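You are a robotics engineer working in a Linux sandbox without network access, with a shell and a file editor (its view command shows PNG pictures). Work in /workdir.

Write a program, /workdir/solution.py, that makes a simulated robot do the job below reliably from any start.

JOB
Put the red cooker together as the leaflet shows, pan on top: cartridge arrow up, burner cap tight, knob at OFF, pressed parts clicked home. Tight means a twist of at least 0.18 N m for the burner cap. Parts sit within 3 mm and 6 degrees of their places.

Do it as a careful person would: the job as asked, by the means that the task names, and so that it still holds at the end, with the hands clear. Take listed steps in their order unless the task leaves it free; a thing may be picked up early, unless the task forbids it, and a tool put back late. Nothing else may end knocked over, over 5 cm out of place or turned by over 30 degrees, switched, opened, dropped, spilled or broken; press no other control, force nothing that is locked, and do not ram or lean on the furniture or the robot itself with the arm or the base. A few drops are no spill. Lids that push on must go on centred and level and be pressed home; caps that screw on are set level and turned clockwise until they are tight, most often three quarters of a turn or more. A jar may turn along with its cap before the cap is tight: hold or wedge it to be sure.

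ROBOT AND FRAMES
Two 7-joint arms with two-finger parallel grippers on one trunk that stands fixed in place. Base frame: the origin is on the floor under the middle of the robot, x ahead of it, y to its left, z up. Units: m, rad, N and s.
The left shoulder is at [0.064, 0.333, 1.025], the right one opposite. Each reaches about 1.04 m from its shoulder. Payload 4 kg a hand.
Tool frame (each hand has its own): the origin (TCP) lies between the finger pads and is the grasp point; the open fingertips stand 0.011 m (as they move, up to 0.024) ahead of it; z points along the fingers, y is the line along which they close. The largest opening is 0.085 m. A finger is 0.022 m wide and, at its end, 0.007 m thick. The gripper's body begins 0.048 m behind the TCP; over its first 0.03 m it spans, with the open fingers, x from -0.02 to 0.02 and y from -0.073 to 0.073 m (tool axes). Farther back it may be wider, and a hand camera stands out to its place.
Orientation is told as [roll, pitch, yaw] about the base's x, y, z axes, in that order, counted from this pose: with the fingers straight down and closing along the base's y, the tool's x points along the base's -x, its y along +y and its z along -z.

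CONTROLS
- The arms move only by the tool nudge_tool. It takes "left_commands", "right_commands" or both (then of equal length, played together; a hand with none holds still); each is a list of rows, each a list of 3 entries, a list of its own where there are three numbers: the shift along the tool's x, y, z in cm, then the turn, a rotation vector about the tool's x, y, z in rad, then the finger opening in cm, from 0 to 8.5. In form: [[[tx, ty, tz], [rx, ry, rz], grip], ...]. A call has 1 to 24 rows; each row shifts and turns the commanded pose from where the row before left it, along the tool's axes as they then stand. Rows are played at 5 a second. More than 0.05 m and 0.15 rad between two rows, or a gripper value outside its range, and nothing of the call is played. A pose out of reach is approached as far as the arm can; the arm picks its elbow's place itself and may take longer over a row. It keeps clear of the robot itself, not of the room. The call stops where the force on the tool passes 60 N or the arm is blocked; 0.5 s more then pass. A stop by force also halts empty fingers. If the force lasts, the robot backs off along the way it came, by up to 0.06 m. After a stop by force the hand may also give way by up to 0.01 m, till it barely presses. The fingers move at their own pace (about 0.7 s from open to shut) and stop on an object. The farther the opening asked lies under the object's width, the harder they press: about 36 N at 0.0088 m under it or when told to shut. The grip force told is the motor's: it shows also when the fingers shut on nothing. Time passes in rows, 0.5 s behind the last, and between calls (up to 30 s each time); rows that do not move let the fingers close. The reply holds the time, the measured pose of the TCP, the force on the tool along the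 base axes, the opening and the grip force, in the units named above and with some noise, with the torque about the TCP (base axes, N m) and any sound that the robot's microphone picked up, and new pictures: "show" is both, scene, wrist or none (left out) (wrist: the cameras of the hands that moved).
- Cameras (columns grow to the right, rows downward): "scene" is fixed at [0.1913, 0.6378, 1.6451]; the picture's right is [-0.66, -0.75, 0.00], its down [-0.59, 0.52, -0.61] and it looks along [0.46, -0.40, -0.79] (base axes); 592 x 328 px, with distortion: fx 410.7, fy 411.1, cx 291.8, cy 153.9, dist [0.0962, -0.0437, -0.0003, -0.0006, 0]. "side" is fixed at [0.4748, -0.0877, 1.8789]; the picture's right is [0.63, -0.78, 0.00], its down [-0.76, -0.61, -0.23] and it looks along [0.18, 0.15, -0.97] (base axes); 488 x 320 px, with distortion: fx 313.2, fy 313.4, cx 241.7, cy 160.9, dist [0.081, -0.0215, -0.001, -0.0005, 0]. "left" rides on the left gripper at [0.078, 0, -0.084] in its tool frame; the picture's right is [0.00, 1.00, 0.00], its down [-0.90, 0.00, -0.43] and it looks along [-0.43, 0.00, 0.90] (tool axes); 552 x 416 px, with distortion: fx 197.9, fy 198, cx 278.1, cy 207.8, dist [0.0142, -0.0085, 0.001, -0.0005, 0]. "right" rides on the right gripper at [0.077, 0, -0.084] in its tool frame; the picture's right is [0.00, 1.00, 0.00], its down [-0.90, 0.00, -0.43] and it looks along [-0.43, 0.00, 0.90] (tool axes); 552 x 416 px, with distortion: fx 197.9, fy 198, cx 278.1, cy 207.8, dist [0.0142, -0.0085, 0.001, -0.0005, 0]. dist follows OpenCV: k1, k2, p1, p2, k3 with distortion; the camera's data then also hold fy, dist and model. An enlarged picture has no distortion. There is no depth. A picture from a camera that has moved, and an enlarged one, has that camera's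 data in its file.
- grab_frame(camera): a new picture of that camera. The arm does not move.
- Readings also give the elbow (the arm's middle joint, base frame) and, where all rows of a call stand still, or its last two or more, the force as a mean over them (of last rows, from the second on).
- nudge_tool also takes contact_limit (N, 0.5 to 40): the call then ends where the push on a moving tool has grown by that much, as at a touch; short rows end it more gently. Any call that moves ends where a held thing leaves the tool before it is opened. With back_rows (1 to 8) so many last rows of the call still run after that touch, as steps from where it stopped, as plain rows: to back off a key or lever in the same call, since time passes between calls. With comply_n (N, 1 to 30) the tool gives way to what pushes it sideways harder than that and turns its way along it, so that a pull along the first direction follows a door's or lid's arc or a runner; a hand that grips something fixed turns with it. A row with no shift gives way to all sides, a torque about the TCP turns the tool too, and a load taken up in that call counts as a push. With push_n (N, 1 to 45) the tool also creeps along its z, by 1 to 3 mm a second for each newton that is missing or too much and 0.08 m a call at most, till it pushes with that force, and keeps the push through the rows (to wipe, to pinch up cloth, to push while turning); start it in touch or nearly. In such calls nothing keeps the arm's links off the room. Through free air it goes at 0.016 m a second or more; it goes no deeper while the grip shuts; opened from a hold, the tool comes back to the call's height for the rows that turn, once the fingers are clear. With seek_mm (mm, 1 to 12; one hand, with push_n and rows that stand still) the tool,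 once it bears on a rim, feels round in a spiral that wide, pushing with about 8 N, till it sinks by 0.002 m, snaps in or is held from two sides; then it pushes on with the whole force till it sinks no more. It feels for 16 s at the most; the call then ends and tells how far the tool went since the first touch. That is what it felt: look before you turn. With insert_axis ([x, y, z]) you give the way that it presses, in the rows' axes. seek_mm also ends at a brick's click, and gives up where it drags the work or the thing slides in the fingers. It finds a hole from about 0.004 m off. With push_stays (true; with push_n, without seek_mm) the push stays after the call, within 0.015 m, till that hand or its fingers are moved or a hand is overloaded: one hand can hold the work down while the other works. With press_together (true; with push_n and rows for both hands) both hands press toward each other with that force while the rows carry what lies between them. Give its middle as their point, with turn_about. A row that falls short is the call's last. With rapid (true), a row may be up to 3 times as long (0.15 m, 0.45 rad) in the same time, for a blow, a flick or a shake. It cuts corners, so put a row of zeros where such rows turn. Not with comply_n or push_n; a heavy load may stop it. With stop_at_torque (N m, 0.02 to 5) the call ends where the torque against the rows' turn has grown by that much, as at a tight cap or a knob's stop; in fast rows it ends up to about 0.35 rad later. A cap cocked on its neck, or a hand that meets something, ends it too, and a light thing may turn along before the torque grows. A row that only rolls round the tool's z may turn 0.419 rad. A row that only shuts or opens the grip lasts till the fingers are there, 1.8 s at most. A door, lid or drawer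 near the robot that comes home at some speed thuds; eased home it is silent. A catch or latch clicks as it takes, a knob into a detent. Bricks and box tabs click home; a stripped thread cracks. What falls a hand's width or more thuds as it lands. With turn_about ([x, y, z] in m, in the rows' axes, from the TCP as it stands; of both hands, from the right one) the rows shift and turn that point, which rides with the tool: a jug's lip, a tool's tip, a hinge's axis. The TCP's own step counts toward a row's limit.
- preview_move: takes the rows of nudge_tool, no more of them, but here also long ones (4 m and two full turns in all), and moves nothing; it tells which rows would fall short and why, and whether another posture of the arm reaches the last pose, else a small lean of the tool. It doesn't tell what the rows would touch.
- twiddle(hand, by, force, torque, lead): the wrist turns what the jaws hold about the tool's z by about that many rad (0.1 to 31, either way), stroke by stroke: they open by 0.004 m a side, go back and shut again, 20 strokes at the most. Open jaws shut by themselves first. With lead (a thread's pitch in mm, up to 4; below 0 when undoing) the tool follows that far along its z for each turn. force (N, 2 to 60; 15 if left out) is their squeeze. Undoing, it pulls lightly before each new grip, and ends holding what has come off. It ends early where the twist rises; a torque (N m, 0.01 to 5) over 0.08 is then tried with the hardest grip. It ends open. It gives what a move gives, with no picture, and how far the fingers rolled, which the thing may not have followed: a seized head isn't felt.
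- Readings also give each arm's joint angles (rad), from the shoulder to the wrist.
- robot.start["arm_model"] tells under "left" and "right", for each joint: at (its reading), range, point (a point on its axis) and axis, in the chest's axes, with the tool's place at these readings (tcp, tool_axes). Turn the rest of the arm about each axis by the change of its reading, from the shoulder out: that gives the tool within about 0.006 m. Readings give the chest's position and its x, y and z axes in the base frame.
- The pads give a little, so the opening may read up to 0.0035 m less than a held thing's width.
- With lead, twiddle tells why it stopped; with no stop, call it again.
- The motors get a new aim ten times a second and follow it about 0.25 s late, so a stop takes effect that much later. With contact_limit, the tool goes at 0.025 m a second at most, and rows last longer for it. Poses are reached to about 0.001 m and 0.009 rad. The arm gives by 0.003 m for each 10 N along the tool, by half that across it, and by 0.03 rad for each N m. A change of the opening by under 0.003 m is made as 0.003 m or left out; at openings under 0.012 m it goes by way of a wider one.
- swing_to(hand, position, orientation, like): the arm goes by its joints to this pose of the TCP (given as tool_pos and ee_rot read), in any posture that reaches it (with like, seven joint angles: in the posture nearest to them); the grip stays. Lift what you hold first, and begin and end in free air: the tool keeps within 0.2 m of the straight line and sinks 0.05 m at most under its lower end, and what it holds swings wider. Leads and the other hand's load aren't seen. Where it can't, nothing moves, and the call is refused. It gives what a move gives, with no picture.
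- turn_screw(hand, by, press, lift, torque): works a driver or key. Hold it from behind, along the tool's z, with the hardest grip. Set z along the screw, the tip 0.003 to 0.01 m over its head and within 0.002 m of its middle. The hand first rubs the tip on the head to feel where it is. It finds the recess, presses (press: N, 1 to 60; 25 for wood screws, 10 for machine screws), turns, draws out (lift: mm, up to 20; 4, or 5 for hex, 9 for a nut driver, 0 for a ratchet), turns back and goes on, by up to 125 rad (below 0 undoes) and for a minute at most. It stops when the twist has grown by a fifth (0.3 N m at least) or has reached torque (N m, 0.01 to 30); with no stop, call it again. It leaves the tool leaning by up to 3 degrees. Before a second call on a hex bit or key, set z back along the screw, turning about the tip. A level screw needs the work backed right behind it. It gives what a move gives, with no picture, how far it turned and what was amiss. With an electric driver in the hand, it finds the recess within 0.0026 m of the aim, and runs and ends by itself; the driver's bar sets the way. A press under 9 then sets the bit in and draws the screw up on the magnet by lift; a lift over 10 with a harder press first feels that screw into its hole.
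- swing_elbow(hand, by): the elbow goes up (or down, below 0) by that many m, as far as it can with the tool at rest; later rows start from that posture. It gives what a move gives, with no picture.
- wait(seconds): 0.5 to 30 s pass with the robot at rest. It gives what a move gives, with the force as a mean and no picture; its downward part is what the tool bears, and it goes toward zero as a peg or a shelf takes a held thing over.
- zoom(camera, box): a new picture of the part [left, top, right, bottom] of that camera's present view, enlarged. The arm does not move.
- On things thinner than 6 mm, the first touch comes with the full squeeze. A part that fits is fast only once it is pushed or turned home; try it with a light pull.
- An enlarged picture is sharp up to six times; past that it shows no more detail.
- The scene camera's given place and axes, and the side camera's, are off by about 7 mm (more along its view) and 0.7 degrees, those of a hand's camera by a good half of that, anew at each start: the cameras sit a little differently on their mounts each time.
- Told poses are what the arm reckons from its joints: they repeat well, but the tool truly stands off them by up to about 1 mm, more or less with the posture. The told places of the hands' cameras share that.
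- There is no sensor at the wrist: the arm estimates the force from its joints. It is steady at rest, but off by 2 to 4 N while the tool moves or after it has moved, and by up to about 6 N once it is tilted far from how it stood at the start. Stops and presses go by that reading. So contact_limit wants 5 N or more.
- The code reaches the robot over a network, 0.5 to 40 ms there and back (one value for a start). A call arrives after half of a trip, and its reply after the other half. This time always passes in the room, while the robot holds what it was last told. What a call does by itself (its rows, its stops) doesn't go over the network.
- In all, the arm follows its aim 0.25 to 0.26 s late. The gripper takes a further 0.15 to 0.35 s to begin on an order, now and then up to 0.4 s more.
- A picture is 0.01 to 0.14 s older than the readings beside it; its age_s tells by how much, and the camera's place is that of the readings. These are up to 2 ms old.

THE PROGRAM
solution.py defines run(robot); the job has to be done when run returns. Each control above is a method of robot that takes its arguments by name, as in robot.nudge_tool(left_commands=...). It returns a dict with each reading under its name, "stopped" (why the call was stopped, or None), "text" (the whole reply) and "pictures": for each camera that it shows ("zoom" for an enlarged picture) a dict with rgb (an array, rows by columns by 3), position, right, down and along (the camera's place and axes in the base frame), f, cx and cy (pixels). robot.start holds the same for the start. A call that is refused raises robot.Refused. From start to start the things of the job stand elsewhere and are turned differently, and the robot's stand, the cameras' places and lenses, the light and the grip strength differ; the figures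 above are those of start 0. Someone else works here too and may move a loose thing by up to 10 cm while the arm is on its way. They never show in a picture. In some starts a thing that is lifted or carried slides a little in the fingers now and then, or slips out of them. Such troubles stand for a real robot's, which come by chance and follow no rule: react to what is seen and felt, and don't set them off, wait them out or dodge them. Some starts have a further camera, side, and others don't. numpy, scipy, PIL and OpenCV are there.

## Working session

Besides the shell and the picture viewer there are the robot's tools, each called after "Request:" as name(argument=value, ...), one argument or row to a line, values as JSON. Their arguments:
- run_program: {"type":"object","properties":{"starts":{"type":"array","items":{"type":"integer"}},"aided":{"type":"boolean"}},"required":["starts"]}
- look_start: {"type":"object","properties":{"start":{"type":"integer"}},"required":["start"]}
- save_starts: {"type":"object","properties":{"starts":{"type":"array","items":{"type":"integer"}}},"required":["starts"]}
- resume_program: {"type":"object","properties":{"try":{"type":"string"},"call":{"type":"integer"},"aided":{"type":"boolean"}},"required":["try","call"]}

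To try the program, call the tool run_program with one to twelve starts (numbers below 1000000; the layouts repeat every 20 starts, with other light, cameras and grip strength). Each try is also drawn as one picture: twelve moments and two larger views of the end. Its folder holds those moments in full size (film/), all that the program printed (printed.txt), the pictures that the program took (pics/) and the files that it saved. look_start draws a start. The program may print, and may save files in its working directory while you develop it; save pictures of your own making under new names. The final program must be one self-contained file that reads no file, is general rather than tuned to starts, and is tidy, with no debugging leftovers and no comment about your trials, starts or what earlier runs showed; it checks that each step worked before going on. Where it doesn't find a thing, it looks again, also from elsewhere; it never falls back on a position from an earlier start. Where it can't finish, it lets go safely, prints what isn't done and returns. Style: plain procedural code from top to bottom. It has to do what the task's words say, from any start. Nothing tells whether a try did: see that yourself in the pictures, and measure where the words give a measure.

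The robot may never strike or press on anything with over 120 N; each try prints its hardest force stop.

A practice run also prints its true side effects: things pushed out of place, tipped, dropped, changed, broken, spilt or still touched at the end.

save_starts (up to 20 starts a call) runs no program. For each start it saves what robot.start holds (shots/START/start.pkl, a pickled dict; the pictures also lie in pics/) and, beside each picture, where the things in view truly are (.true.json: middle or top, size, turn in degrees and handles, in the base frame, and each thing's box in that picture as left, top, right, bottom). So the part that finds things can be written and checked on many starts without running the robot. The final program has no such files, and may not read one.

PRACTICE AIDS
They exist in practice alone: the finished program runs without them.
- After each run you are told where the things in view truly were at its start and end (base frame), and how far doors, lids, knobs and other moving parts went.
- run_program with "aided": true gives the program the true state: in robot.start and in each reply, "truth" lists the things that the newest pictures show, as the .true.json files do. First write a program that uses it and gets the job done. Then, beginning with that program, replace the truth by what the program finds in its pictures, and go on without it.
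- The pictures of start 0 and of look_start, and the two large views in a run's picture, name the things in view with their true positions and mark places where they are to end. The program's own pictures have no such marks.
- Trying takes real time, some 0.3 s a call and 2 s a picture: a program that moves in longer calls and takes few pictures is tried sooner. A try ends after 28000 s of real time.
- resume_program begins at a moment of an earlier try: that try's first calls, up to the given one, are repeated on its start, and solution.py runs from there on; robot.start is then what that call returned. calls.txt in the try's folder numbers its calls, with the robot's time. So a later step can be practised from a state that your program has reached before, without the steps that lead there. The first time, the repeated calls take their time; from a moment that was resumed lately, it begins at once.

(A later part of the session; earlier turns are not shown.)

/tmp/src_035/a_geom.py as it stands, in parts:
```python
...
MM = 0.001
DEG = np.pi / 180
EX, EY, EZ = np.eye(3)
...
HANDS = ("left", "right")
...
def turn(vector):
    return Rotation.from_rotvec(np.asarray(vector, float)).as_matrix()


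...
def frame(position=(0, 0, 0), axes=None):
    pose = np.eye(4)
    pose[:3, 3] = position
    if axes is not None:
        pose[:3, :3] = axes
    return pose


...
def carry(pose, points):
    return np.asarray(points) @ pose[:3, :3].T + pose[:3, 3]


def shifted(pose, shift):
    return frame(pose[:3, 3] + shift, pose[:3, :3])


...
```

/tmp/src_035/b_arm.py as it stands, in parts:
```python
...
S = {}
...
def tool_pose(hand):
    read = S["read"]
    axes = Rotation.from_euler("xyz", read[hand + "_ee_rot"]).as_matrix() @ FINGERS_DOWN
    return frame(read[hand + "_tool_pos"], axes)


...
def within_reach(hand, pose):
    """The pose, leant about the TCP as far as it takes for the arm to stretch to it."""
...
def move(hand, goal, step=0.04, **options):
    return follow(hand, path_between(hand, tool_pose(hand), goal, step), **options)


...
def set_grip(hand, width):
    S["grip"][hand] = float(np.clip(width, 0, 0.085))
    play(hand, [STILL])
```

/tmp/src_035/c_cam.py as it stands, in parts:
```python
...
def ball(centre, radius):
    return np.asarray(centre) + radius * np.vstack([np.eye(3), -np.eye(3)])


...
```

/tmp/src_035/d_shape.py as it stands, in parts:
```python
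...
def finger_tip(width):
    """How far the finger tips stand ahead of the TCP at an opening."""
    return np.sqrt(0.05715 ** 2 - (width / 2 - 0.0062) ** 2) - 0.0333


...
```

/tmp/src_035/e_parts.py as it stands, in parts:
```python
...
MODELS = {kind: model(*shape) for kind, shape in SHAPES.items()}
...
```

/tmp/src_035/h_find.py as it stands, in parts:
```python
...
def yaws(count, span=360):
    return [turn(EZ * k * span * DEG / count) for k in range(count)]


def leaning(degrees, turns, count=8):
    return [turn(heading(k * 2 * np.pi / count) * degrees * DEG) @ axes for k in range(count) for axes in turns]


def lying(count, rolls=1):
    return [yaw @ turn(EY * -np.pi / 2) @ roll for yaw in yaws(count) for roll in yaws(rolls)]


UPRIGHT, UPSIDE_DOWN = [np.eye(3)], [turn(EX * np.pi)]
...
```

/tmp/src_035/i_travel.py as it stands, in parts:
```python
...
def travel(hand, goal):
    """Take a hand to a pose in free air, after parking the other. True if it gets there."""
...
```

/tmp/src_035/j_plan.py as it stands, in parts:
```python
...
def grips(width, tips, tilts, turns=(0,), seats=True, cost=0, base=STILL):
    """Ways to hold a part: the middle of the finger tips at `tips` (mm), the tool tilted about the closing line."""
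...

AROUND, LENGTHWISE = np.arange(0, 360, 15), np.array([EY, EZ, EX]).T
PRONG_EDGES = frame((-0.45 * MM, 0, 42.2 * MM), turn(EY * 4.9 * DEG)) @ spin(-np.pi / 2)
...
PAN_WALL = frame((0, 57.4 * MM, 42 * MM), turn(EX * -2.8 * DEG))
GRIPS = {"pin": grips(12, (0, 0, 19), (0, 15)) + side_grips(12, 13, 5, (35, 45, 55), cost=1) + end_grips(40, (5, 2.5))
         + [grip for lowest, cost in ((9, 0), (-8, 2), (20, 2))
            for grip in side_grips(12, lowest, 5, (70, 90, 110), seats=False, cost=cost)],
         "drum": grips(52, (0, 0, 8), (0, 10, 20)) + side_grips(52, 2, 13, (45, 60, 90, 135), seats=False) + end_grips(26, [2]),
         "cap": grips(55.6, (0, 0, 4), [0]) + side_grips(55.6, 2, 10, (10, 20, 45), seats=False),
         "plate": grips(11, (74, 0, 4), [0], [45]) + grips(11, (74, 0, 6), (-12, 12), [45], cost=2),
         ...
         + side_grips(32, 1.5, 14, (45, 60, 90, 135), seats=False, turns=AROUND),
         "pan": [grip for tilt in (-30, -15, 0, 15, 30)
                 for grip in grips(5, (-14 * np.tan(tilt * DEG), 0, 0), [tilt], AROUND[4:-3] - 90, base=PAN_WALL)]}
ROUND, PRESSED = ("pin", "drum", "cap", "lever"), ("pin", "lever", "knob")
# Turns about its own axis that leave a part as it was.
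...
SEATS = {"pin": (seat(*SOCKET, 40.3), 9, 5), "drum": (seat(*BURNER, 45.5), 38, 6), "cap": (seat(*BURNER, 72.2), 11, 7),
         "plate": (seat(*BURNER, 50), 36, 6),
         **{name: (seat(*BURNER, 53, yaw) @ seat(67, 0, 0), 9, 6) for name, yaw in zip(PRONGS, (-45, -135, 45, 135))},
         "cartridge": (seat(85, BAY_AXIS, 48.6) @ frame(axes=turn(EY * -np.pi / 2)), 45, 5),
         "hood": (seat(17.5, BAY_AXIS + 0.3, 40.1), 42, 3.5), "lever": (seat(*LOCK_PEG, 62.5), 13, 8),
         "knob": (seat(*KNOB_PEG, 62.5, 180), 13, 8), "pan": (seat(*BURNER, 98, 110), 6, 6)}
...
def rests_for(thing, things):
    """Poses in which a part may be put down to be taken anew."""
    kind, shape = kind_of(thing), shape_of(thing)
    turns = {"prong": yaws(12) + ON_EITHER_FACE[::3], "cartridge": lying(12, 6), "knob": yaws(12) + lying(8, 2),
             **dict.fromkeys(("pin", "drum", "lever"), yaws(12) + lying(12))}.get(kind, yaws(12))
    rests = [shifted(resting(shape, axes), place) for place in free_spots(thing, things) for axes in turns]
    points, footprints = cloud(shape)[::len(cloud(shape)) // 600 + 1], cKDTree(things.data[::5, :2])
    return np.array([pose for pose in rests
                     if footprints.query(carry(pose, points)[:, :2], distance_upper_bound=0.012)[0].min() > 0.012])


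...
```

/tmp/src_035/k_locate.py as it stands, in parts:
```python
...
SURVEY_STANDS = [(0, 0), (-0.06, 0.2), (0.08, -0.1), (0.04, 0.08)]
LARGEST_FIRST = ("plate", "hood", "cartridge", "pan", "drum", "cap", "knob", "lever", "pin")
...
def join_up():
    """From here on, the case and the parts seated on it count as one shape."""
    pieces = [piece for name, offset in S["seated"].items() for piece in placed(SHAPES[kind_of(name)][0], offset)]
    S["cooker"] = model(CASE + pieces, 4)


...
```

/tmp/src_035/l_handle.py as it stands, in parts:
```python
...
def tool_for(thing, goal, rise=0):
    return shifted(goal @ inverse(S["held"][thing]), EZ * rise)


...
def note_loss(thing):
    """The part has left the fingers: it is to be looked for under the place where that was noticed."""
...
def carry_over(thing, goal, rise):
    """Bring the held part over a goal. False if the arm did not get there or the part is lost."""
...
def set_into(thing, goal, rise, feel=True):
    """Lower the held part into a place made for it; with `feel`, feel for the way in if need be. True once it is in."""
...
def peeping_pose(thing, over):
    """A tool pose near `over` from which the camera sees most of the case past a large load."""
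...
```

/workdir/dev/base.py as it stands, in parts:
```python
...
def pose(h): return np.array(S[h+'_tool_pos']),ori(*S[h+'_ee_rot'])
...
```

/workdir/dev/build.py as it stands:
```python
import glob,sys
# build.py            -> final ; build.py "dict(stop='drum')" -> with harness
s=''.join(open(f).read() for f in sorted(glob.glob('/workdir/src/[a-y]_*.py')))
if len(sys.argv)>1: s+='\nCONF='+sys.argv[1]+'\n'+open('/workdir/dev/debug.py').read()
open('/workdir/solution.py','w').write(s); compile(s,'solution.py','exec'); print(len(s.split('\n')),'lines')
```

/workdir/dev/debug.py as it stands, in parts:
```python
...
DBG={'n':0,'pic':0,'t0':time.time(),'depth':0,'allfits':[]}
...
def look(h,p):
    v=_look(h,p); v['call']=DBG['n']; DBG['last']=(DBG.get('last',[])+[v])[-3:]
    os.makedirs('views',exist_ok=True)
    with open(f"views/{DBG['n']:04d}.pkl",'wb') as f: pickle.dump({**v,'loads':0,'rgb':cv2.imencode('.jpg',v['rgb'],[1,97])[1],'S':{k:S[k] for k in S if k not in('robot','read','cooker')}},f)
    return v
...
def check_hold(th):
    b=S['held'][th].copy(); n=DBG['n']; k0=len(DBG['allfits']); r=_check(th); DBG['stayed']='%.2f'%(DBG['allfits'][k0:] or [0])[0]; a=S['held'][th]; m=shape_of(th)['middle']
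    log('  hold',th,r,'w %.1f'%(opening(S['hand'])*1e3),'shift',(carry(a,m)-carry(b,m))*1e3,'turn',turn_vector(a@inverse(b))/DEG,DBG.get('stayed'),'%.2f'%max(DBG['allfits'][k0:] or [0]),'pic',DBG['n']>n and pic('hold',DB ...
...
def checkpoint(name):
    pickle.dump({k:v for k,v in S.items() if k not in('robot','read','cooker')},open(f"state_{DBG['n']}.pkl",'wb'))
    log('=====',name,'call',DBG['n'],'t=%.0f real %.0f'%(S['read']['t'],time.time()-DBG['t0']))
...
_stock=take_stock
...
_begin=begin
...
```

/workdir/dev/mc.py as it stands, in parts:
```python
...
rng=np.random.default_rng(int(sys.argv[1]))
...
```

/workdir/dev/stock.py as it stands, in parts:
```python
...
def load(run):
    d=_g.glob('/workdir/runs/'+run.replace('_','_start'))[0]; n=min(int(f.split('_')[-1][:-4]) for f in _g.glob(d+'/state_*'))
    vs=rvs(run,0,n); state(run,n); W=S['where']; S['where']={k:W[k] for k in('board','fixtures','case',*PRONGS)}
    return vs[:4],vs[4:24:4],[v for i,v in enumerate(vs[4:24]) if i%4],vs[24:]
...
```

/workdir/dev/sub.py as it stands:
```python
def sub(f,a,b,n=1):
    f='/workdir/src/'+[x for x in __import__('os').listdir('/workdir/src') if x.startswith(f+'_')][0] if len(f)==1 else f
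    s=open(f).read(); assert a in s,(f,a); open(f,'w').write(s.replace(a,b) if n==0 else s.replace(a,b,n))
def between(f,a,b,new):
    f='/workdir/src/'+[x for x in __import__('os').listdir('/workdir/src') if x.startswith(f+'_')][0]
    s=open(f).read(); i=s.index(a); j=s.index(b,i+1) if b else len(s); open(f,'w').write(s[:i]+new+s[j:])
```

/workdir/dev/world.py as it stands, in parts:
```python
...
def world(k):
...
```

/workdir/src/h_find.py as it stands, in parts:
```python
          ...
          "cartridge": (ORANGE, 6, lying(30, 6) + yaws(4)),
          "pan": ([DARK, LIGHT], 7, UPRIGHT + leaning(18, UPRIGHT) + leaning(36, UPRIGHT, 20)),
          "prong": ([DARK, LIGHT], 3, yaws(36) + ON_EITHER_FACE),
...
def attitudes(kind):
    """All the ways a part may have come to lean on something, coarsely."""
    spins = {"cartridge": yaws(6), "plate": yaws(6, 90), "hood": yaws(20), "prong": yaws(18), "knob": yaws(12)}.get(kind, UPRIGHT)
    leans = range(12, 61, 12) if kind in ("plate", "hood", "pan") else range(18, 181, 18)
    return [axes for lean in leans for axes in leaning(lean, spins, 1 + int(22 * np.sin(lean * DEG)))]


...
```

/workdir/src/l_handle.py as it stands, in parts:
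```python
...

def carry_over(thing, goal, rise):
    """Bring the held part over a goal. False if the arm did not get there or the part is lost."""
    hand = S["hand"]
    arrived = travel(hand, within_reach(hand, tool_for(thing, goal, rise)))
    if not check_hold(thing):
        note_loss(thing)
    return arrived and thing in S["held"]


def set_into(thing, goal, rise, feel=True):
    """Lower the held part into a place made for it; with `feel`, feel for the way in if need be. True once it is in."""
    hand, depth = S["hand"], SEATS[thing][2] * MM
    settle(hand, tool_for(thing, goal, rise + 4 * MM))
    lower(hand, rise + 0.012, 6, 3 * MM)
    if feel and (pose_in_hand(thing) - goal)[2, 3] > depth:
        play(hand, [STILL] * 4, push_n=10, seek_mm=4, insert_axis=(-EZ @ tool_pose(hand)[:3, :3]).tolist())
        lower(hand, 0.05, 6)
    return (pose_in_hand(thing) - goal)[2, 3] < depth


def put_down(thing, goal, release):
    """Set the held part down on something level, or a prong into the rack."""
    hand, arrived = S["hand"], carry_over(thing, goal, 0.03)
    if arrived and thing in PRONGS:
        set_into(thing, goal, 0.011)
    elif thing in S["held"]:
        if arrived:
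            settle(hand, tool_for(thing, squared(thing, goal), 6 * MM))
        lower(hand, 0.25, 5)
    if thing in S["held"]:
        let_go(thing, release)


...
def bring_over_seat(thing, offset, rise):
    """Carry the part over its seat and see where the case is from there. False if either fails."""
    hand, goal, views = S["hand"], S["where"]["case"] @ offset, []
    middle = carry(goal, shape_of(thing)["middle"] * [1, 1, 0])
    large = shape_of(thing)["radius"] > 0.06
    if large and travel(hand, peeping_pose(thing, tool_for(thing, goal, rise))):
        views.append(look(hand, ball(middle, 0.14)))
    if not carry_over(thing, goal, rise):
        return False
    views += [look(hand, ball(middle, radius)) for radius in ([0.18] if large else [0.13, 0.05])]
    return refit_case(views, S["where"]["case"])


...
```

View /workdir/runs/035_start345/film.png

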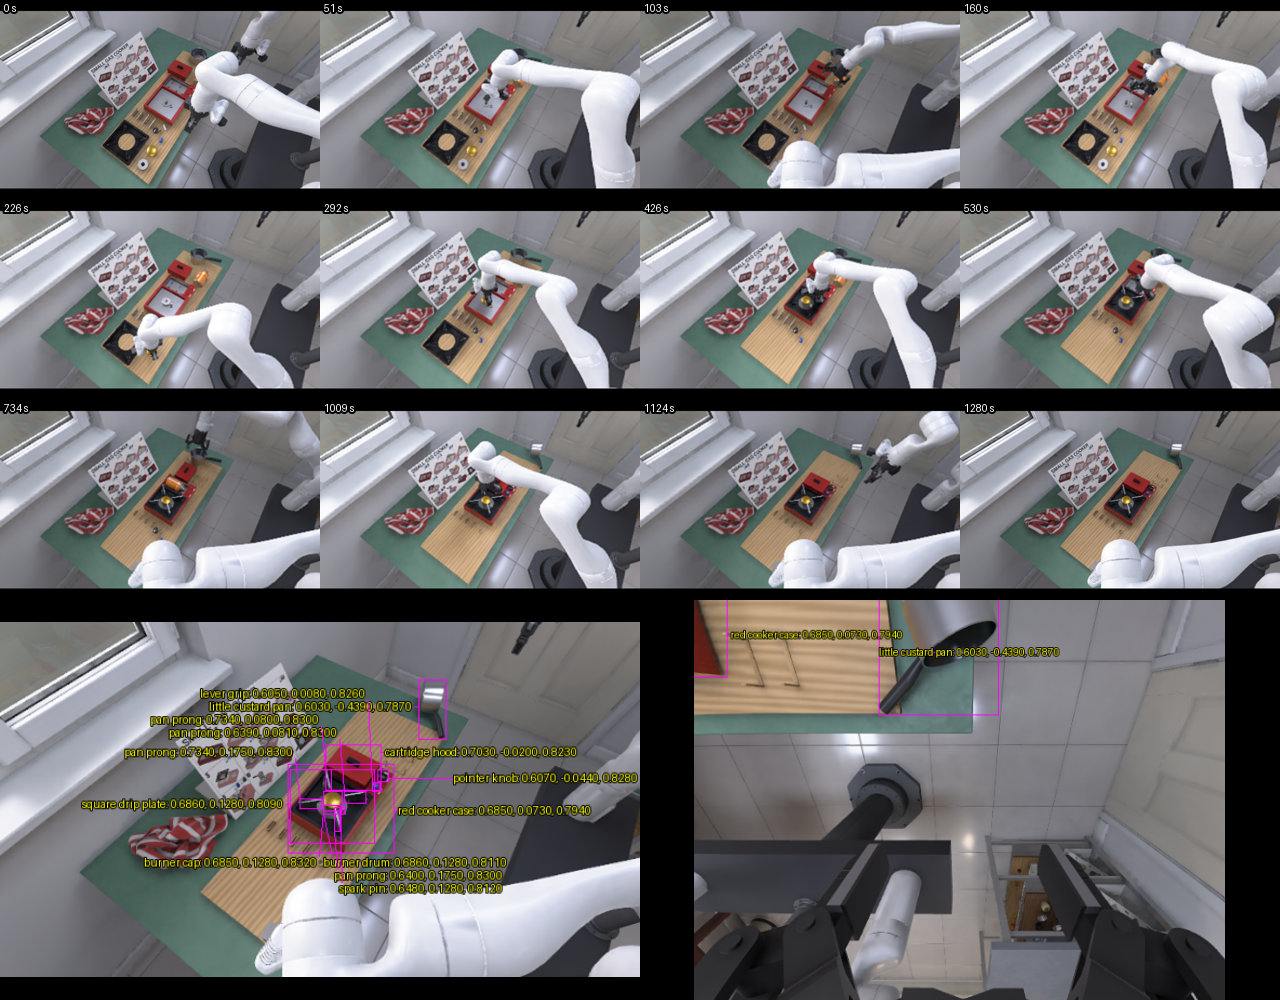

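```bash
cd /workdir && awk '$2>700 && $2<1110 {printf "%s:%d%s ",$1,$2,substr($4,1,1)}' runs/035_start345/calls.txt; echo; ls runs/035_start345/pics | grep json | sed -n '1,6p'; python3 - <<'E'
import json,glob,numpy as np
fs=sorted(glob.glob('/workdir/runs/035_start345/pics/*_zoom.json'))
print(json.load(open(fs[-1])))
for f in fs:
    n=int(f.split('/')[-1][:3])
    if 395<n<600:
        d=json.load(open(f)); print(n,np.round(d['position'],2).tolist(),end='; ')
E
```

```text
365:701n 366:703n 367:703z 368:705n 369:706n 370:707n 371:708n 372:709n 373:711n 374:711z 375:717n 376:717z 377:719n 378:720n 379:722n 380:723n 381:725n 382:728n 383:728z 384:734n 385:734n 386:734z 387:737n 388:738n 389:738z 390:740n 391:741n 392:742n 393:743n 394:745n 395:747n 396:747z 397:753n 398:755n 399:755z 400:756n 401:756z 402:757z 403:758n 404:759n 405:760n 406:764n 407:766n 408:767n 409:768n 410:774n 411:774z 412:774z 413:779n 414:779z 415:779z 416:782n 417:786n 418:789n 419:790z 420:794n 421:794z 422:800n 423:803n 424:804n 425:804z 426:806n 427:807n 428:808n 429:809n 430:811n 431:811z 432:818n 433:819n 434:819z 435:820z 436:820z 437:821n 438:822n 439:823n 440:825n 441:828n 442:829n 443:831n 444:834n 445:835n 446:836n 447:838n 448:841n 449:841z 450:841z 451:846n 452:846z 453:846z 454:849n 455:853n 456:853z 457:858n 458:858z 459:861n 460:862n 461:862z 462:864n 463:865n 464:866n 465:867n 466:868n 467:871n 468:871z 469:877n 470:877z 471:877z 472:877z 473:878n 474:879n 475:880n 476:882n 477:884n 478:887n 479:889n 480:891n 481:892n 482:893n 483:895n 484:895z 485:895z 486:900n 487:900z 488:900z 489:903n 490:909n 491:911n 492:912z 493:916n 494:916z 495:921n 496:922n 497:922z 498:924n 499:925n 500:926n 501:927n 502:928n 503:931n 504:931z 505:934n 506:938n 507:938z 508:940n 509:942n 510:947n 511:948n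 512:952n 513:952z 514:952z 515:957n 516:957z 517:957z 518:966n 519:966z 520:970n 521:970z 522:977n 523:977z 524:981n 525:981z 526:988n 527:988z 528:994n 529:994z 530:999n 531:999z 532:1004n 533:1004z 534:1008n 535:1008z 536:1013n 537:1013z 538:1017n 539:1017z 540:1021n 541:1021z 542:1028n 543:1031n 544:1031z 545:1031z 546:1031z 547:1031z 548:1033n 549:1033z 550:1033z 551:1033z 552:1033z 553:1037n 554:1042n 555:1042z 556:1042z 557:1042z 558:1042z 559:1044n 560:1045z 561:1045z 562:1045z 563:1045z 564:1047n 565:1047z 566:1047z 567:1047z 568:1047z 569:1055n 570:1055z 571:1059n 572:1059z 573:1066n 574:1066z 575:1070n 576:1070z 577:1081n 578:1081z 579:1087n 580:1088n 581:1088z 582:1091n 583:1091z 584:1095n 585:1095z 586:1099n 587:1099z 588:1104n 589:1104z 590:1108n 591:1108z 
000_left.json
000_right.json
000_scene.json
000_side.json
005_zoom.json
006_zoom.json
{'position': [0.5927, 0.2939, 1.0762], 'right': [0.8703, 0.4925, -0.0044], 'down': [0.3813, -0.6681, 0.6389], 'along': [0.3118, -0.5577, -0.7692], 'f': 420.5, 'cx': 306.4, 'cy': 194.8, 'age_s': 0.04}
397 [0.56, 0.06, 1.0]; 398 [0.56, 0.06, 1.0]; 401 [0.61, -0.08, 0.99]; 405 [0.67, -0.32, 0.99]; 408 [0.81, -0.17, 0.97]; 415 [0.81, -0.17, 0.96]; 417 [0.71, -0.11, 0.95]; 424 [0.71, 0.01, 0.99]; 428 [0.71, -0.34, 0.99]; 431 [0.71, -0.22, 0.97]; 438 [0.71, -0.22, 0.95]; 441 [0.69, -0.09, 1.06]; 443 [0.75, -0.02, 1.03]; 444 [0.75, -0.02, 1.03]; 454 [0.53, -0.02, 1.03]; 455 [0.53, -0.02, 1.03]; 457 [0.8, -0.08, 1.07]; 458 [0.8, -0.08, 1.07]; 462 [0.67, 0.33, 0.94]; 464 [0.52, 0.43, 0.91]; 468 [0.57, 0.37, 0.93]; 474 [0.57, 0.37, 0.91]; 478 [0.5, -0.05, 0.92]; 479 [0.5, -0.05, 0.92]; 480 [0.5, -0.05, 0.92]; 493 [0.57, -0.06, 1.01]; 494 [0.57, -0.06, 1.01]; 496 [0.64, 0.09, 1.0]; 497 [0.64, 0.09, 1.0]; 500 [0.71, 0.34, 0.95]; 502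 [0.65, 0.17, 0.93]; 506 [0.65, 0.24, 0.94]; 513 [0.65, 0.24, 0.92]; 515 [0.66, -0.04, 0.98]; 516 [0.66, -0.04, 0.98]; 517 [0.66, -0.04, 0.98]; 529 [0.64, -0.04, 1.03]; 530 [0.64, -0.04, 1.03]; 532 [0.5, -0.11, 0.99]; 533 [0.5, -0.11, 0.99]; 538 [0.77, -0.34, 1.07]; 540 [0.56, -0.5, 1.03]; 543 [0.76, -0.45, 0.92]; 550 [0.76, -0.45, 0.91]; 553 [0.61, 0.04, 1.0]; 559 [0.71, 0.18, 1.17]; 560 [0.71, 0.18, 1.17]; 563 [0.52, 0.09, 1.12]; 564 [0.52, 0.09, 1.12]; 566 [0.77, 0.13, 1.01]; 568 [0.75, 0.34, 0.97]; 570 [0.72, 0.2, 1.08]; 572 [0.67, -0.01, 1.09]; 574 [0.74, 0.1, 1.04]; 576 [0.53, 0.24, 1.0]; 578 [0.61, 0.17, 1.06]; 580 [0.6, -0.05, 1.0]; 583 [0.67, 0.08, 1.07]; 585 [0.75, 0.28, 1.01]; 587 [0.75, 0.19, 1.14]; 589 [0.62, 0.31, 1.08]; 592 [0.79, -0.38, 1.18]; 593 [0.79, -0.38, 1.18]; 594 [0.79, -0.38, 1.18]; 595 [0.79, -0.38, 1.18]; 597 [0.78, -0.17, 1.18]; 598 [0.78, -0.17, 1.18]; 599 [0.78, -0.17, 1.18]; 
```

```bash
cd /workdir && python3 - <<'E'
import cv2,numpy as np,glob
def sheet(ns,cols,w=330):
    ims=[]
    for n in ns:
        f=glob.glob('/workdir/runs/035_start345/pics/%03d_zoom.png'%n)
        im=cv2.resize(cv2.imread(f[0]),(w,w*3//4)); cv2.putText(im,str(n),(5,18),0,0.6,(0,255,255),2); ims.append(im)
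    ims+=[ims[0]*0]*(-len(ims)%cols)
    return np.vstack([np.hstack(ims[i:i+cols]) for i in range(0,len(ims),cols)])
cv2.imwrite('/tmp/o.png',sheet([538,540,543,550,553,559,560,563,592,593,594,595,623,625,627,630,632,634,636,638],5))
E
```

```text
(no output)
```

View /tmp/o.png

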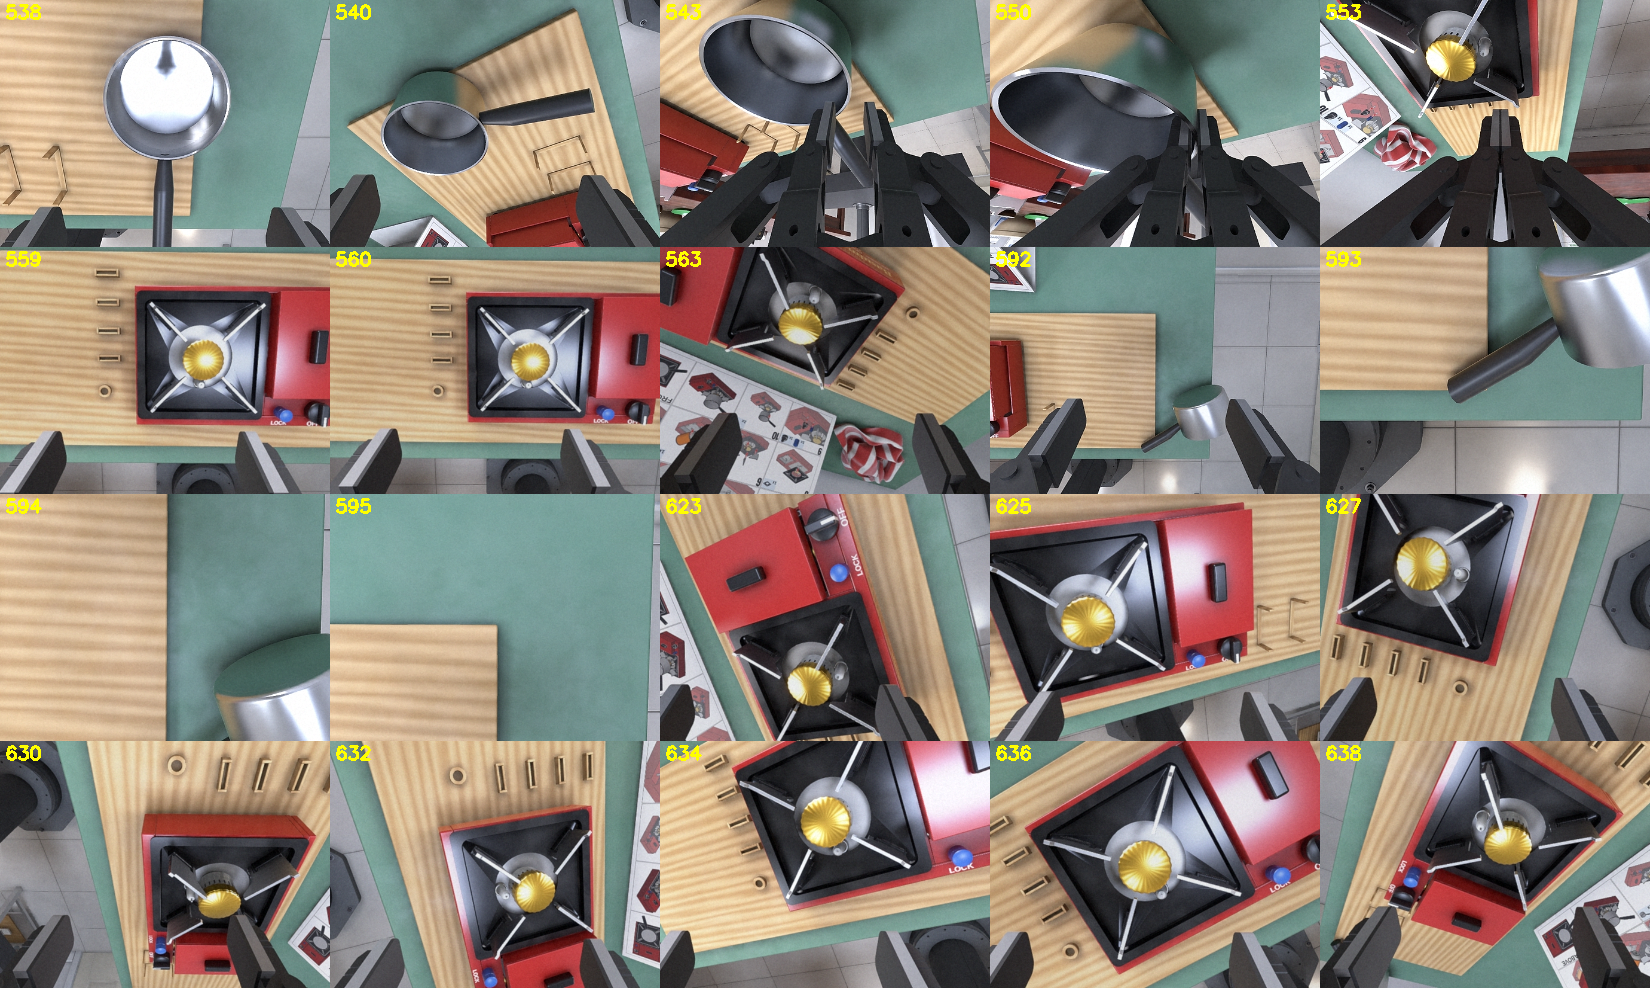

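```bash
cd /workdir && cat src/c_cam.py src/b_arm.py; cat dev/world.py | head -40 | cut -c1-220; cat dev/mc.py | cut -c1-260
```

```text
# ---------------------------------------------------------------- hand cameras

def told_camera(picture):
    axes = np.array([picture["right"], picture["down"], picture["along"]]).T
    return frame(picture["position"], Rotation.from_matrix(axes).as_matrix())


def begin(robot):
    S.clear()
    S.update(robot=robot, read=dict(robot.start), grip={}, mount={}, lens={}, cast={},
             where={}, seated={}, cooker=MODELS["case"], fast={}, held={}, hand="right", clicks=0)
    for hand in HANDS:
        picture = robot.start["pictures"][hand]
        S["grip"][hand], S["cast"][hand] = 0.085, (0, 0)
        S["mount"][hand] = inverse(tool_pose(hand)) @ told_camera(picture)
        S["lens"][hand] = {key: picture[key] for key in ("f", "cx", "cy")}
        S["lens"][hand]["size"] = np.array(picture["rgb"].shape[1::-1])


def camera_pose(view):
    return view["tool"] @ S["mount"][view["hand"]]


def project(view, points):
    local = carry(inverse(camera_pose(view)), points)
    return view["f"] * local[..., :2] / np.maximum(local[..., 2:], 1e-3) + view["centre"]


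def look(hand, points):
    """An enlarged picture that just holds the points."""
    lens = S["lens"][hand]
    local = carry(inverse(tool_pose(hand) @ S["mount"][hand]), np.reshape(points, (-1, 3)))
    pixels = lens["f"] * local[:, :2] / np.maximum(local[:, 2:], 0.01) + [lens["cx"], lens["cy"]]
    low, high = np.clip(pixels.min(0), 0, lens["size"]), np.clip(pixels.max(0), 0, lens["size"])
    half = lens["size"] / 2 * np.clip(((high - low) / lens["size"]).max(), 1 / 6, 0.9)
    middle = np.clip((low + high) / 2, half, lens["size"] - half)
    box = [int(round(value)) for value in (*(middle - half), *(middle + half))]
    picture = S["robot"].zoom(camera=hand, box=box)["pictures"]["zoom"]
    return {"hand": hand, "rgb": picture["rgb"], "f": picture["f"], "centre": np.array([picture["cx"], picture["cy"]]),
            "opening": opening(hand), "tool": tool_pose(hand),
            "loads": [(shape_of(thing), tool_pose(hand) @ held) for thing, held in S["held"].items()]}


def ball(centre, radius):
    return np.asarray(centre) + radius * np.vstack([np.eye(3), -np.eye(3)])


def looking_pose(hand, target, distance, slant, azimuth, twist):
    """Tool pose whose camera sees the target from `azimuth`, `slant` off the vertical."""
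    mount = S["mount"][hand]
    sight = -(np.cos(slant) * EZ + np.sin(slant) * heading(azimuth))
    axes = tool_axes(np.zeros(3), twist)
    axes = swing(axes @ mount[:3, 2], sight) @ axes
    return frame(np.asarray(target) - distance * sight - axes @ mount[:3, 3], axes)


# ---------------------------------------------------------------- arms

# All that is known so far: the last readings, the cameras' mounts, and where each thing lies, is held or is seated.
S = {}
UPPER_ARM, FOREARM, WRIST_TO_TCP = 0.4208, 0.3143, 0.3095


def call(name, **arguments):
    reply = getattr(S["robot"], name)(**arguments)
    S["read"].update({key: value for key, value in reply.items() if key != "pictures"})
    S["clicks"] += "click" in reply["text"] or "snap" in reply["text"]
    return reply


def tool_pose(hand):
    read = S["read"]
    axes = Rotation.from_euler("xyz", read[hand + "_ee_rot"]).as_matrix() @ FINGERS_DOWN
    return frame(read[hand + "_tool_pos"], axes)


def opening(hand):
    return S["read"][hand + "_width"]


def shoulder(hand):
    return np.array(S["robot"].start["arm_model"][hand]["point"][1]) + S["read"]["chest position"]


def reach_margin(hand, poses):
    """Above zero where the arm, elbow up, can hold a tool pose and come to it without its wrist going straight; 1 is ample."""
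    along = poses[..., :3, 2]
    span = poses[..., :3, 3] - WRIST_TO_TCP * along - shoulder(hand)
    stretch, way = np.linalg.norm(span, axis=-1), unit(span)
    cosine = (UPPER_ARM ** 2 + stretch ** 2 - FOREARM ** 2) / (2 * UPPER_ARM * stretch)
    raised, left = np.arccos(np.clip(cosine, -1, 1))[..., None], unit(np.cross(EZ, way))
    forearm = unit(span - UPPER_ARM * (np.cos(raised) * way + np.sin(raised) * np.cross(way, left)))
    x, y, z = np.moveaxis(np.einsum("...i,...ij->...j", forearm, poses[..., :3, :3]), -1, 0)
    bend, twist = np.arctan2(np.hypot(x, y), z), np.arctan2(y, x)
    roll = np.arctan2((along * left).sum(-1), (along * np.cross(left, forearm)).sum(-1))
    return np.min([(0.734 - stretch) / 0.04, (stretch - 0.3) / 0.05, (1.98 - bend) / 0.25, (2.75 - abs(twist)) / 0.5,
                   (bend - 0.4 - 0.6 * np.maximum(abs(roll) - 0.9, 0)) / 0.3], axis=0).clip(max=1)


def joints_for(hand, pose):
    """Joint angles for a tool pose, with the elbow up."""
    arm = S["robot"].start["arm_model"][hand]
    target = shifted(pose, -np.array(S["read"]["chest position"]))
    axes = np.array(arm["axis"])
    angles = np.array([0, 0.5, 0, 1.3, 0, 1.3, 0.0])
    angles[0] = axes[0][2] * bearing(pose[:3, 3] - shoulder(hand))
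    for _ in range(60):
        chain, lines = np.eye(4), []
        for point, axis, change in zip(arm["point"], axes, angles - arm["at"]):
            lines.append((carry(chain, point), chain[:3, :3] @ axis))
            chain = chain @ frame(point, turn(axis * change)) @ frame(-np.array(point))
        tool = chain @ frame(arm["tcp"], np.array(arm["tool_axes"]).T)
        error = np.r_[target[:3, 3] - tool[:3, 3], 0.3 * turn_vector(target @ inverse(tool))]
        slope = np.array([np.r_[np.cross(a, tool[:3, 3] - p), 0.3 * a] for p, a in lines]).T
        slope[:, 2] = 0
        step = slope.T @ np.linalg.solve(slope @ slope.T + 1e-3 * np.eye(6), error)
        angles += np.clip(step, -0.3, 0.3)
    return wrap(angles)


def swing_arm(hand, pose):
    orientation = Rotation.from_matrix(pose[:3, :3] @ FINGERS_DOWN).as_euler("xyz")
    call("swing_to", hand=hand, position=pose[:3, 3].tolist(), orientation=orientation.tolist(),
         like=joints_for(hand, pose).tolist())


def lean_and_twist(hand, pose):
    """The tool's lean from straight down, and its twist counted round the wrist's free range."""
    lean = swing(-EZ, pose[:3, 2])
    middle = bearing(pose[:3, 3] - WRIST_TO_TCP * pose[:3, 2] - shoulder(hand))
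    return turn_vector(lean), middle + wrap(bearing(lean.T @ pose[:3, 0]) - middle)


def tool_axes(lean, twist):
    """Axes of a tool whose camera side points to `twist` before it is leant."""
    return turn(lean) @ turn(EZ * (twist + np.pi)) @ FINGERS_DOWN


def path_between(hand, a, b, step=0.04, twist_step=0.13):
    (lean_a, twist_a), (lean_b, twist_b) = lean_and_twist(hand, a), lean_and_twist(hand, b)
    count = int(np.ceil(max(np.linalg.norm(b[:3, 3] - a[:3, 3]) / step, 1e-6,
                            (np.linalg.norm(lean_b - lean_a) + abs(twist_b - twist_a)) / twist_step)))
    return [frame(a[:3, 3] + t * (b[:3, 3] - a[:3, 3]),
                  tool_axes(lean_a + t * (lean_b - lean_a), twist_a + t * (twist_b - twist_a)))
            for t in np.arange(1, count + 1) / count]


def within_reach(hand, pose):
    """The pose, leant about the TCP as far as it takes for the arm to stretch to it."""
    for _ in range(40):
        span = pose[:3, 3] - WRIST_TO_TCP * pose[:3, 2] - shoulder(hand)
        if np.linalg.norm(span) < 0.731:
            break
        pose = frame(pose[:3, 3], turn(unit(np.cross(pose[:3, 2], span)) * DEG) @ pose[:3, :3])
    return pose


def play(hand, steps, **options):
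    """Play steps, each a pose in the axes of the one before. True if the arm went through all of them."""
    rows = [[(100 * step[:3, 3]).tolist(), turn_vector(step).tolist(), 100 * S["grip"][hand]] for step in steps]
    for first in range(0, len(rows), 24):
        reply = call("nudge_tool", **{hand + "_commands": rows[first:first + 24]}, **options)
        if reply["stopped"] or "out of reach" in reply["text"]:
            return False
    return True


def follow(hand, poses, rest=1, **options):
    poses = [tool_pose(hand), *poses]
    return play(hand, [inverse(a) @ b for a, b in zip(poses, poses[1:])] + [STILL] * rest, **options)


def move(hand, goal, step=0.04, **options):
    return follow(hand, path_between(hand, tool_pose(hand), goal, step), **options)


def settle(hand, goal, step=0.01):
    """Move to a pose close by, and take up what the arm falls short of it."""
    for _ in range(3):
        if not move(hand, goal, step):
            return False
        miss = inverse(goal) @ tool_pose(hand)
        if np.linalg.norm(miss[:3, 3]) < 0.4 * MM and np.linalg.norm(turn_vector(miss)) < 0.5 * DEG:
            break
    return True


def set_grip(hand, width):
    S["grip"][hand] = float(np.clip(width, 0, 0.085))
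    play(hand, [STILL])
# offline worlds from the truth table, for the planner
exec(open('/workdir/dev/lib.py').read())
import re,ast,types
LAY={}
for l in open('/workdir/dev/all.txt'):
    if l.startswith('---'): cur=int(l.split()[1]); LAY[cur]=[]; continue
    m=re.match(r'\s*(.*?) (\[.*?\]) (\[.*?\]) (\S+) (\S+)',l)
    if m: LAY[cur].append((m[1],np.array(ast.literal_eval(m[2])),float(m[4]),int(m[5])))
NM={'red cooker case':'case','cooker board':'board','square drip plate':'plate','cartridge hood':'hood','short orange cartridge':'cartridge','little custard pan':'pan','burner drum':'drum','burner cap':'cap','pointer kno
def world(k):
    st=pickle.load(open(f'/workdir/shots/{k}/start.pkl','rb'))
    begin(types.SimpleNamespace(start=st)); W=S['where']
    for n,c,yaw,tilt in LAY[k]:
        if 'case' in n: W['board']=frame([c[0],c[1]+0.005,0.752])@spin((yaw+90)*DEG)
    for n,c,yaw,tilt in LAY[k]:
        if n not in NM: continue
        th=NM[n]; sh=MODELS[th]
        if th in('case','board'): W[th]=frame([*c[:2],0.752])@spin((yaw+90)*DEG); continue
        if th in('pin','lever','cartridge') or (th=='knob' and tilt>60): R=turn(EZ*yaw*DEG)@turn(EX*-tilt*DEG)@turn(EZ*(-np.pi/2 if th=='cartridge' else 0.5))
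        elif th=='hood': R=turn(EZ*(yaw+90)*DEG)
        elif th=='pan': R=turn(EX*tilt*DEG)@turn(EZ*yaw*DEG)
        elif th=='drum': R=turn(EX*-tilt*DEG)
        else: R=turn(EY*-tilt*DEG)@turn(EZ*yaw*DEG)
        W[th]=frame(c-R@sh['middle'],R)
        pts=carry(W[th],cloud(sh)); W[th][2,3]-=min((pts[:,2]-ground(pts)).min(),0) if 'board' in W else 0
    W['fixtures']=W['board']
    for n,(x,y) in zip(PRONGS,RACK): W[n]=W['board']@frame([x*MM,y*MM,0])@spin(-np.pi/2)
ONLY=os.environ.get('ONLY')
ORDER=['pin','drum','cap','plate',*PRONGS,'cartridge','hood','lever','knob','pan']
if __name__=='__main__':
  for k in map(int,sys.argv[1:]):
    world(k); out=[]
    for th in ORDER:
        o=th+':'
        if th not in S['where']: continue
        if ONLY and th not in ONLY: S['where'][th]=seat_of(th); continue
        for n in range(4):
            t0=time.time(); p=None if lies_under_something(th) else plan(th) or plan_shift(th)
            if p is None:
                r=plan_rake(th); o+='UNDER'*bool(lies_under_something(th))
# mc.py seed n kinds... : random resting poses -> plan chains
exec(open('/workdir/dev/world.py').read().split("if __name__")[0])
import warnings; warnings.filterwarnings('ignore')
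rng=np.random.default_rng(int(sys.argv[1]))
def rand_axes(k):
    yaw=turn(EZ*rng.uniform(0,7)); lie=yaw@turn(EY*-np.pi/2)@turn(EZ*rng.uniform(0,7))
    o={'pin':[lie],'lever':[lie,lie,lie,yaw,yaw@turn(EX*np.pi)],'drum':[yaw@turn(EX*np.pi),lie],'knob':[yaw,lie],'cartridge':[lie],'prong':[yaw@turn(EX*np.pi/2),yaw@turn(EX*-np.pi/2)]}.get(k,[yaw])
    return o[rng.integers(len(o))]
def chain(th):
    o=''
    for n in range(6):
        p=None if lies_under_something(th) else plan(th); tag=''
        if p is None and not lies_under_something(th): p=plan_shift(th); tag='S'
        if p is None: return False,o+('UNDER' if lies_under_something(th) else '')+('rake' if plan_rake(th) else 'NONE')
        o+=f"{tag}{p['hand'][0]}{angle_between(p['grip']['pose'][:3,2],-EZ)/DEG:.0f}c{p['cost']:.0f}>"
        S['where'][th]=p['goal']; S['hand']=p['hand']
        if p['seats']: return True,o
    return False,o+'LOOP'
if sys.argv[0].endswith('mc.py'):
  for kind in sys.argv[3:]:
    good=0; t0=time.time(); lens=[]
    for i in range(int(sys.argv[2])):
        k=int(rng.integers(20)); world(k); th=kind if kind!='prong' else PRONGS[rng.integers(4)]
        if any(t not in S['where'] for t in ORDER): world(0); k=0
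        for t in ORDER[:ORDER.index(th)]: S['where'][t]=seat_of(t); add_to_cooker(t)
        things=obstacles(th); sh=shape_of(th)
        while True:
            P=shifted(resting(sh,rand_axes(kind)),np.array([rng.uniform(0.495,0.86),rng.uniform(-0.4,0.5),0]))
            pts=carry(P,cloud(sh)); g=ground(pts); P[2,3]+=(g-pts[:,2]).max(); pts=carry(P,cloud(sh))
            if ground(carry(P,sh['middle']))==g.max() and things.query(pts[:,:],distance_upper_bound=.003)[0].min()>0.002 and not taken(carry(P,[sh['middle']]),th)[0]: break
        S['where'][th]=P; m=middle_of(th); ok,o=chain(th); good+=ok; lens.append(o.count('>'))
        if not ok: print('  ',k,th,(m*1e3).round(),'pose6(%s)'%','.join('%.1f'%x for x in np.r_[P[:3,3]*1e3,Rotation.from_matrix(P[:3,:3]).as_euler('xyz')/DEG]),o,flush=True)
    print(kind,good,'/',sys.argv[2],np.bincount(lens),'%.0fs'%(time.time()-t0),flush=True)
```

```bash
cd /workdir && python3 - <<'E'
exec(open('dev/sub.py').read())
sub('h','''UPRIGHT + leaning(18, UPRIGHT) + leaning(36, UPRIGHT, 20)),''','''UPRIGHT + leaning(18, UPRIGHT) + leaning(36, UPRIGHT, 20) + leaning(87, UPRIGHT, 24)),''')
sub('h','''    leans = range(12, 61, 12) if kind in ("plate", "hood", "pan") else range(18, 181, 18)
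''','''    leans = {"plate": range(12, 61, 12), "hood": range(12, 61, 12), "pan": range(12, 109, 12)}.get(kind, range(18, 181, 18))
''')
between('l','def carry_over(','def set_into(','''def carry_to(thing, pose):
    """Take the hand with its load to a pose. False if the arm did not get there or the part is lost."""
    arrived = travel(S["hand"], within_reach(S["hand"], pose))
    if not check_hold(thing):
        note_loss(thing)
    return arrived and thing in S["held"]


''')
sub('l','carry_over(thing, goal, 0.03)','carry_to(thing, tool_for(thing, goal, 0.03))')
sub('l','''    if large and travel(hand, peeping_pose(thing, tool_for(thing, goal, rise))):
        views.append(look(hand, ball(middle, 0.14)))
    if not carry_over(thing, goal, rise):
''','''    if large and carry_to(thing, peeping_pose(thing, tool_for(thing, goal, rise))):
        views.append(look(hand, ball(middle, 0.14)))
    if not (thing in S["held"] and carry_to(thing, tool_for(thing, goal, rise))):
''')
sub('/workdir/dev/mc.py',"""    o={'pin'""","""    if k=='pan':
        L=yaw@turn(EY*87*DEG); C=MODELS['pan']['corners']; B=MODELS['bowl']['corners']; side=rng.choice([-1,1])
        return next(R for R in (L@turn(EZ*(np.pi+side*a*DEG)) for a in range(180)) if (C@R[2]).min()<(B@R[2]).min()-1e-4)
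    o={'pin'""")
E
grep -n carry_over src/*.py dev/debug.py; timeout 560 python3 dev/mc.py 1 40 pan | cut -c1-170
```

```text
   9 pan [ 841. -119.  794.] pose6(776.3,-89.6,808.8,-86.8,19.0,-67.8) NONE
   17 pan [ 696. -375.  796.] pose6(627.5,-397.0,811.0,86.8,19.0,60.9) NONE
   4 pan [ 800. -146.  796.] pose6(752.7,-199.9,811.0,86.8,19.0,91.8) NONE
   14 pan [797. 397. 796.] pose6(756.4,338.0,811.0,86.8,19.0,98.8) NONE
   6 pan [ 693. -223.  796.] pose6(682.0,-152.8,811.0,-86.8,19.0,-124.0) NONE
   8 pan [ 687. -266.  794.] pose6(688.0,-194.4,808.8,-86.8,19.0,-134.1) NONE
   15 pan [ 804. -288.  794.] pose6(736.5,-265.0,808.8,-86.8,19.0,-61.9) NONE
   5 pan [803. 445. 796.] pose6(798.8,516.2,811.0,-86.8,19.0,-129.5) NONE
   17 pan [ 771. -341.  796.] pose6(741.1,-406.2,811.0,86.8,19.0,108.7) NONE
   13 pan [516. 176. 796.] pose6(465.5,226.3,811.0,-86.8,19.0,-87.9) NONE
   1 pan [ 798. -240.  796.] pose6(806.7,-311.0,811.0,86.8,19.0,139.8) NONE
   12 pan [792. 432. 794.] pose6(724.4,407.3,808.8,86.8,19.0,63.1) NONE
   3 pan [ 829. -258.  796.] pose6(879.2,-309.5,811.0,86.8,19.0,177.6) NONE
   2 pan [797. 442. 794.] pose6(728.8,464.2,808.8,-86.8,19.0,-61.5) NONE
   19 pan [ 795. -130.  796.] pose6(811.3,-60.0,811.0,-86.8,19.0,-146.2) NONE
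pan 25 / 40 [15 14 10  1] 242s
```

```bash
cd /workdir && python3 - <<'E'
exec(open('dev/sub.py').read())
between('j','         "pan": [grip for tilt','ROUND, PRESSED','''         "pan": wall_grips((-30, -15, 0, 15, 30)) + wall_grips((-55, -42, 42, 55), seats=False, cost=2)
         + grips(65.5, (0, 0, 42), [0], AROUND[3::3], False, 3, frame(EZ * 32.75 * MM, LENGTHWISE))}
''')
sub('j','''AROUND, LENGTHWISE =''','''def wall_grips(tilts, **more):
    """Grips on the pan's wall, all round but for the handle."""
    return [grip for tilt in tilts for grip in
            grips(5, (-14 * np.tan(tilt * DEG), 0, 0), [tilt], AROUND[4:-3] - 90, base=PAN_WALL, **more)]


AROUND, LENGTHWISE =''')
sub('j','''"knob": yaws(12) + lying(8, 2),
             **dict''','''"knob": yaws(12) + lying(8, 2),
             "pan": yaws(12) + lying(8, 4)[1::2], **dict''')
E
sed -n '/^def rests_for/,/^def work_left/p' src/j_plan.py | head -8; python3 - <<'E'
exec(open('/workdir/dev/world.py').read().split("if __name__")[0])
for g in GRIPS['pan'][-14:]: print(ps(g['pose']), g['pose'][:3,2].round(2))
for g in GRIPS['pan'][170:306:34]: print(ps(g['pose']), g['pose'][:3,2].round(2), (carry(g['pose'],EZ*finger_tip(.005))*1e3).round(1))
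E
(timeout 560 python3 dev/mc.py 1 20 pan | cut -c1-170) & (timeout 560 python3 dev/mc.py 2 20 pan | cut -c1-170); wait
```

```text
def rests_for(thing, things):
    """Poses in which a part may be put down to be taken anew."""
    kind, shape = kind_of(thing), shape_of(thing)
    turns = {"prong": yaws(12) + ON_EITHER_FACE[::3], "cartridge": lying(12, 6), "knob": yaws(12) + lying(8, 2),
             "pan": yaws(12) + lying(8, 4)[1::2], **dict.fromkeys(("pin", "drum", "lever"), yaws(12) + lying(12))}.get(kind, yaws(12))
    rests = [shifted(resting(shape, axes), place) for place in free_spots(thing, things) for axes in turns]
    points, footprints = cloud(shape)[::len(cloud(shape)) // 600 + 1], cKDTree(things.data[::5, :2])
    return np.array([pose for pose in rests
pan 20 / 20 [ 0 10  8  2] 73s
pan 20 / 20 [ 0  7 10  3] 96sTraceback (most recent call last):
  File "<stdin>", line 2, in <module>
NameError: name 'ps' is not defined
```

```bash
cd /workdir && python3 - <<'E'
exec(open('dev/sub.py').read())
sub('j','AROUND[3::3]','AROUND[5:-4:2]')
sub('j','''             "pan": yaws(12) + lying(8, 4)[1::2], **dict''','''             "pan": yaws(12) + lying(8, 4)[1::2],
             **dict''')
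E
cat >> dev/debug.py <<'E'
if 'pre' in CONF:
    def begin(robot):
        now=robot.start; robot.start=pickle.load(open(CONF['pre'][0],'rb')); _begin(robot); S['read'].update({k:v for k,v in now.items() if k!='pictures'})
        DBG['n']=CONF['pre'][2]; names=list(SEATS); done=names[:names.index(CONF['pre'][1])]
        S['seated']={t:SEATS[t][0] for t in done}; join_up()
        globals()['LARGEST_FIRST']=[t for t in LARGEST_FIRST if t not in done]
        for h in HANDS: S['hand']=h; set_grip(h,0.085); move(h,shifted(tool_pose(h),EZ*max(1.05-tool_pose(h)[2,3],0)))
    _fc=find_cooker
    def find_cooker(*a):
        r=_fc(*a); [S['where'].pop(t,0) for t in S['seated']]; return r
    def take_stock():
        keep=SURVEY_STANDS[:]; del SURVEY_STANDS[1:]; r=_stock(); SURVEY_STANDS[:]=keep; checkpoint('stock'); return r
E
python3 dev/build.py "dict(pre=('/workdir/shots/345/start.pkl','pan',507))"
```

```text
2087 lines
```

Request:
save_starts(
  starts=[345],
)

```text
shots/345: start.pkl, pics/000_scene.true.json, pics/000_right.true.json, pics/000_left.true.json, pics/000_side.true.json
```

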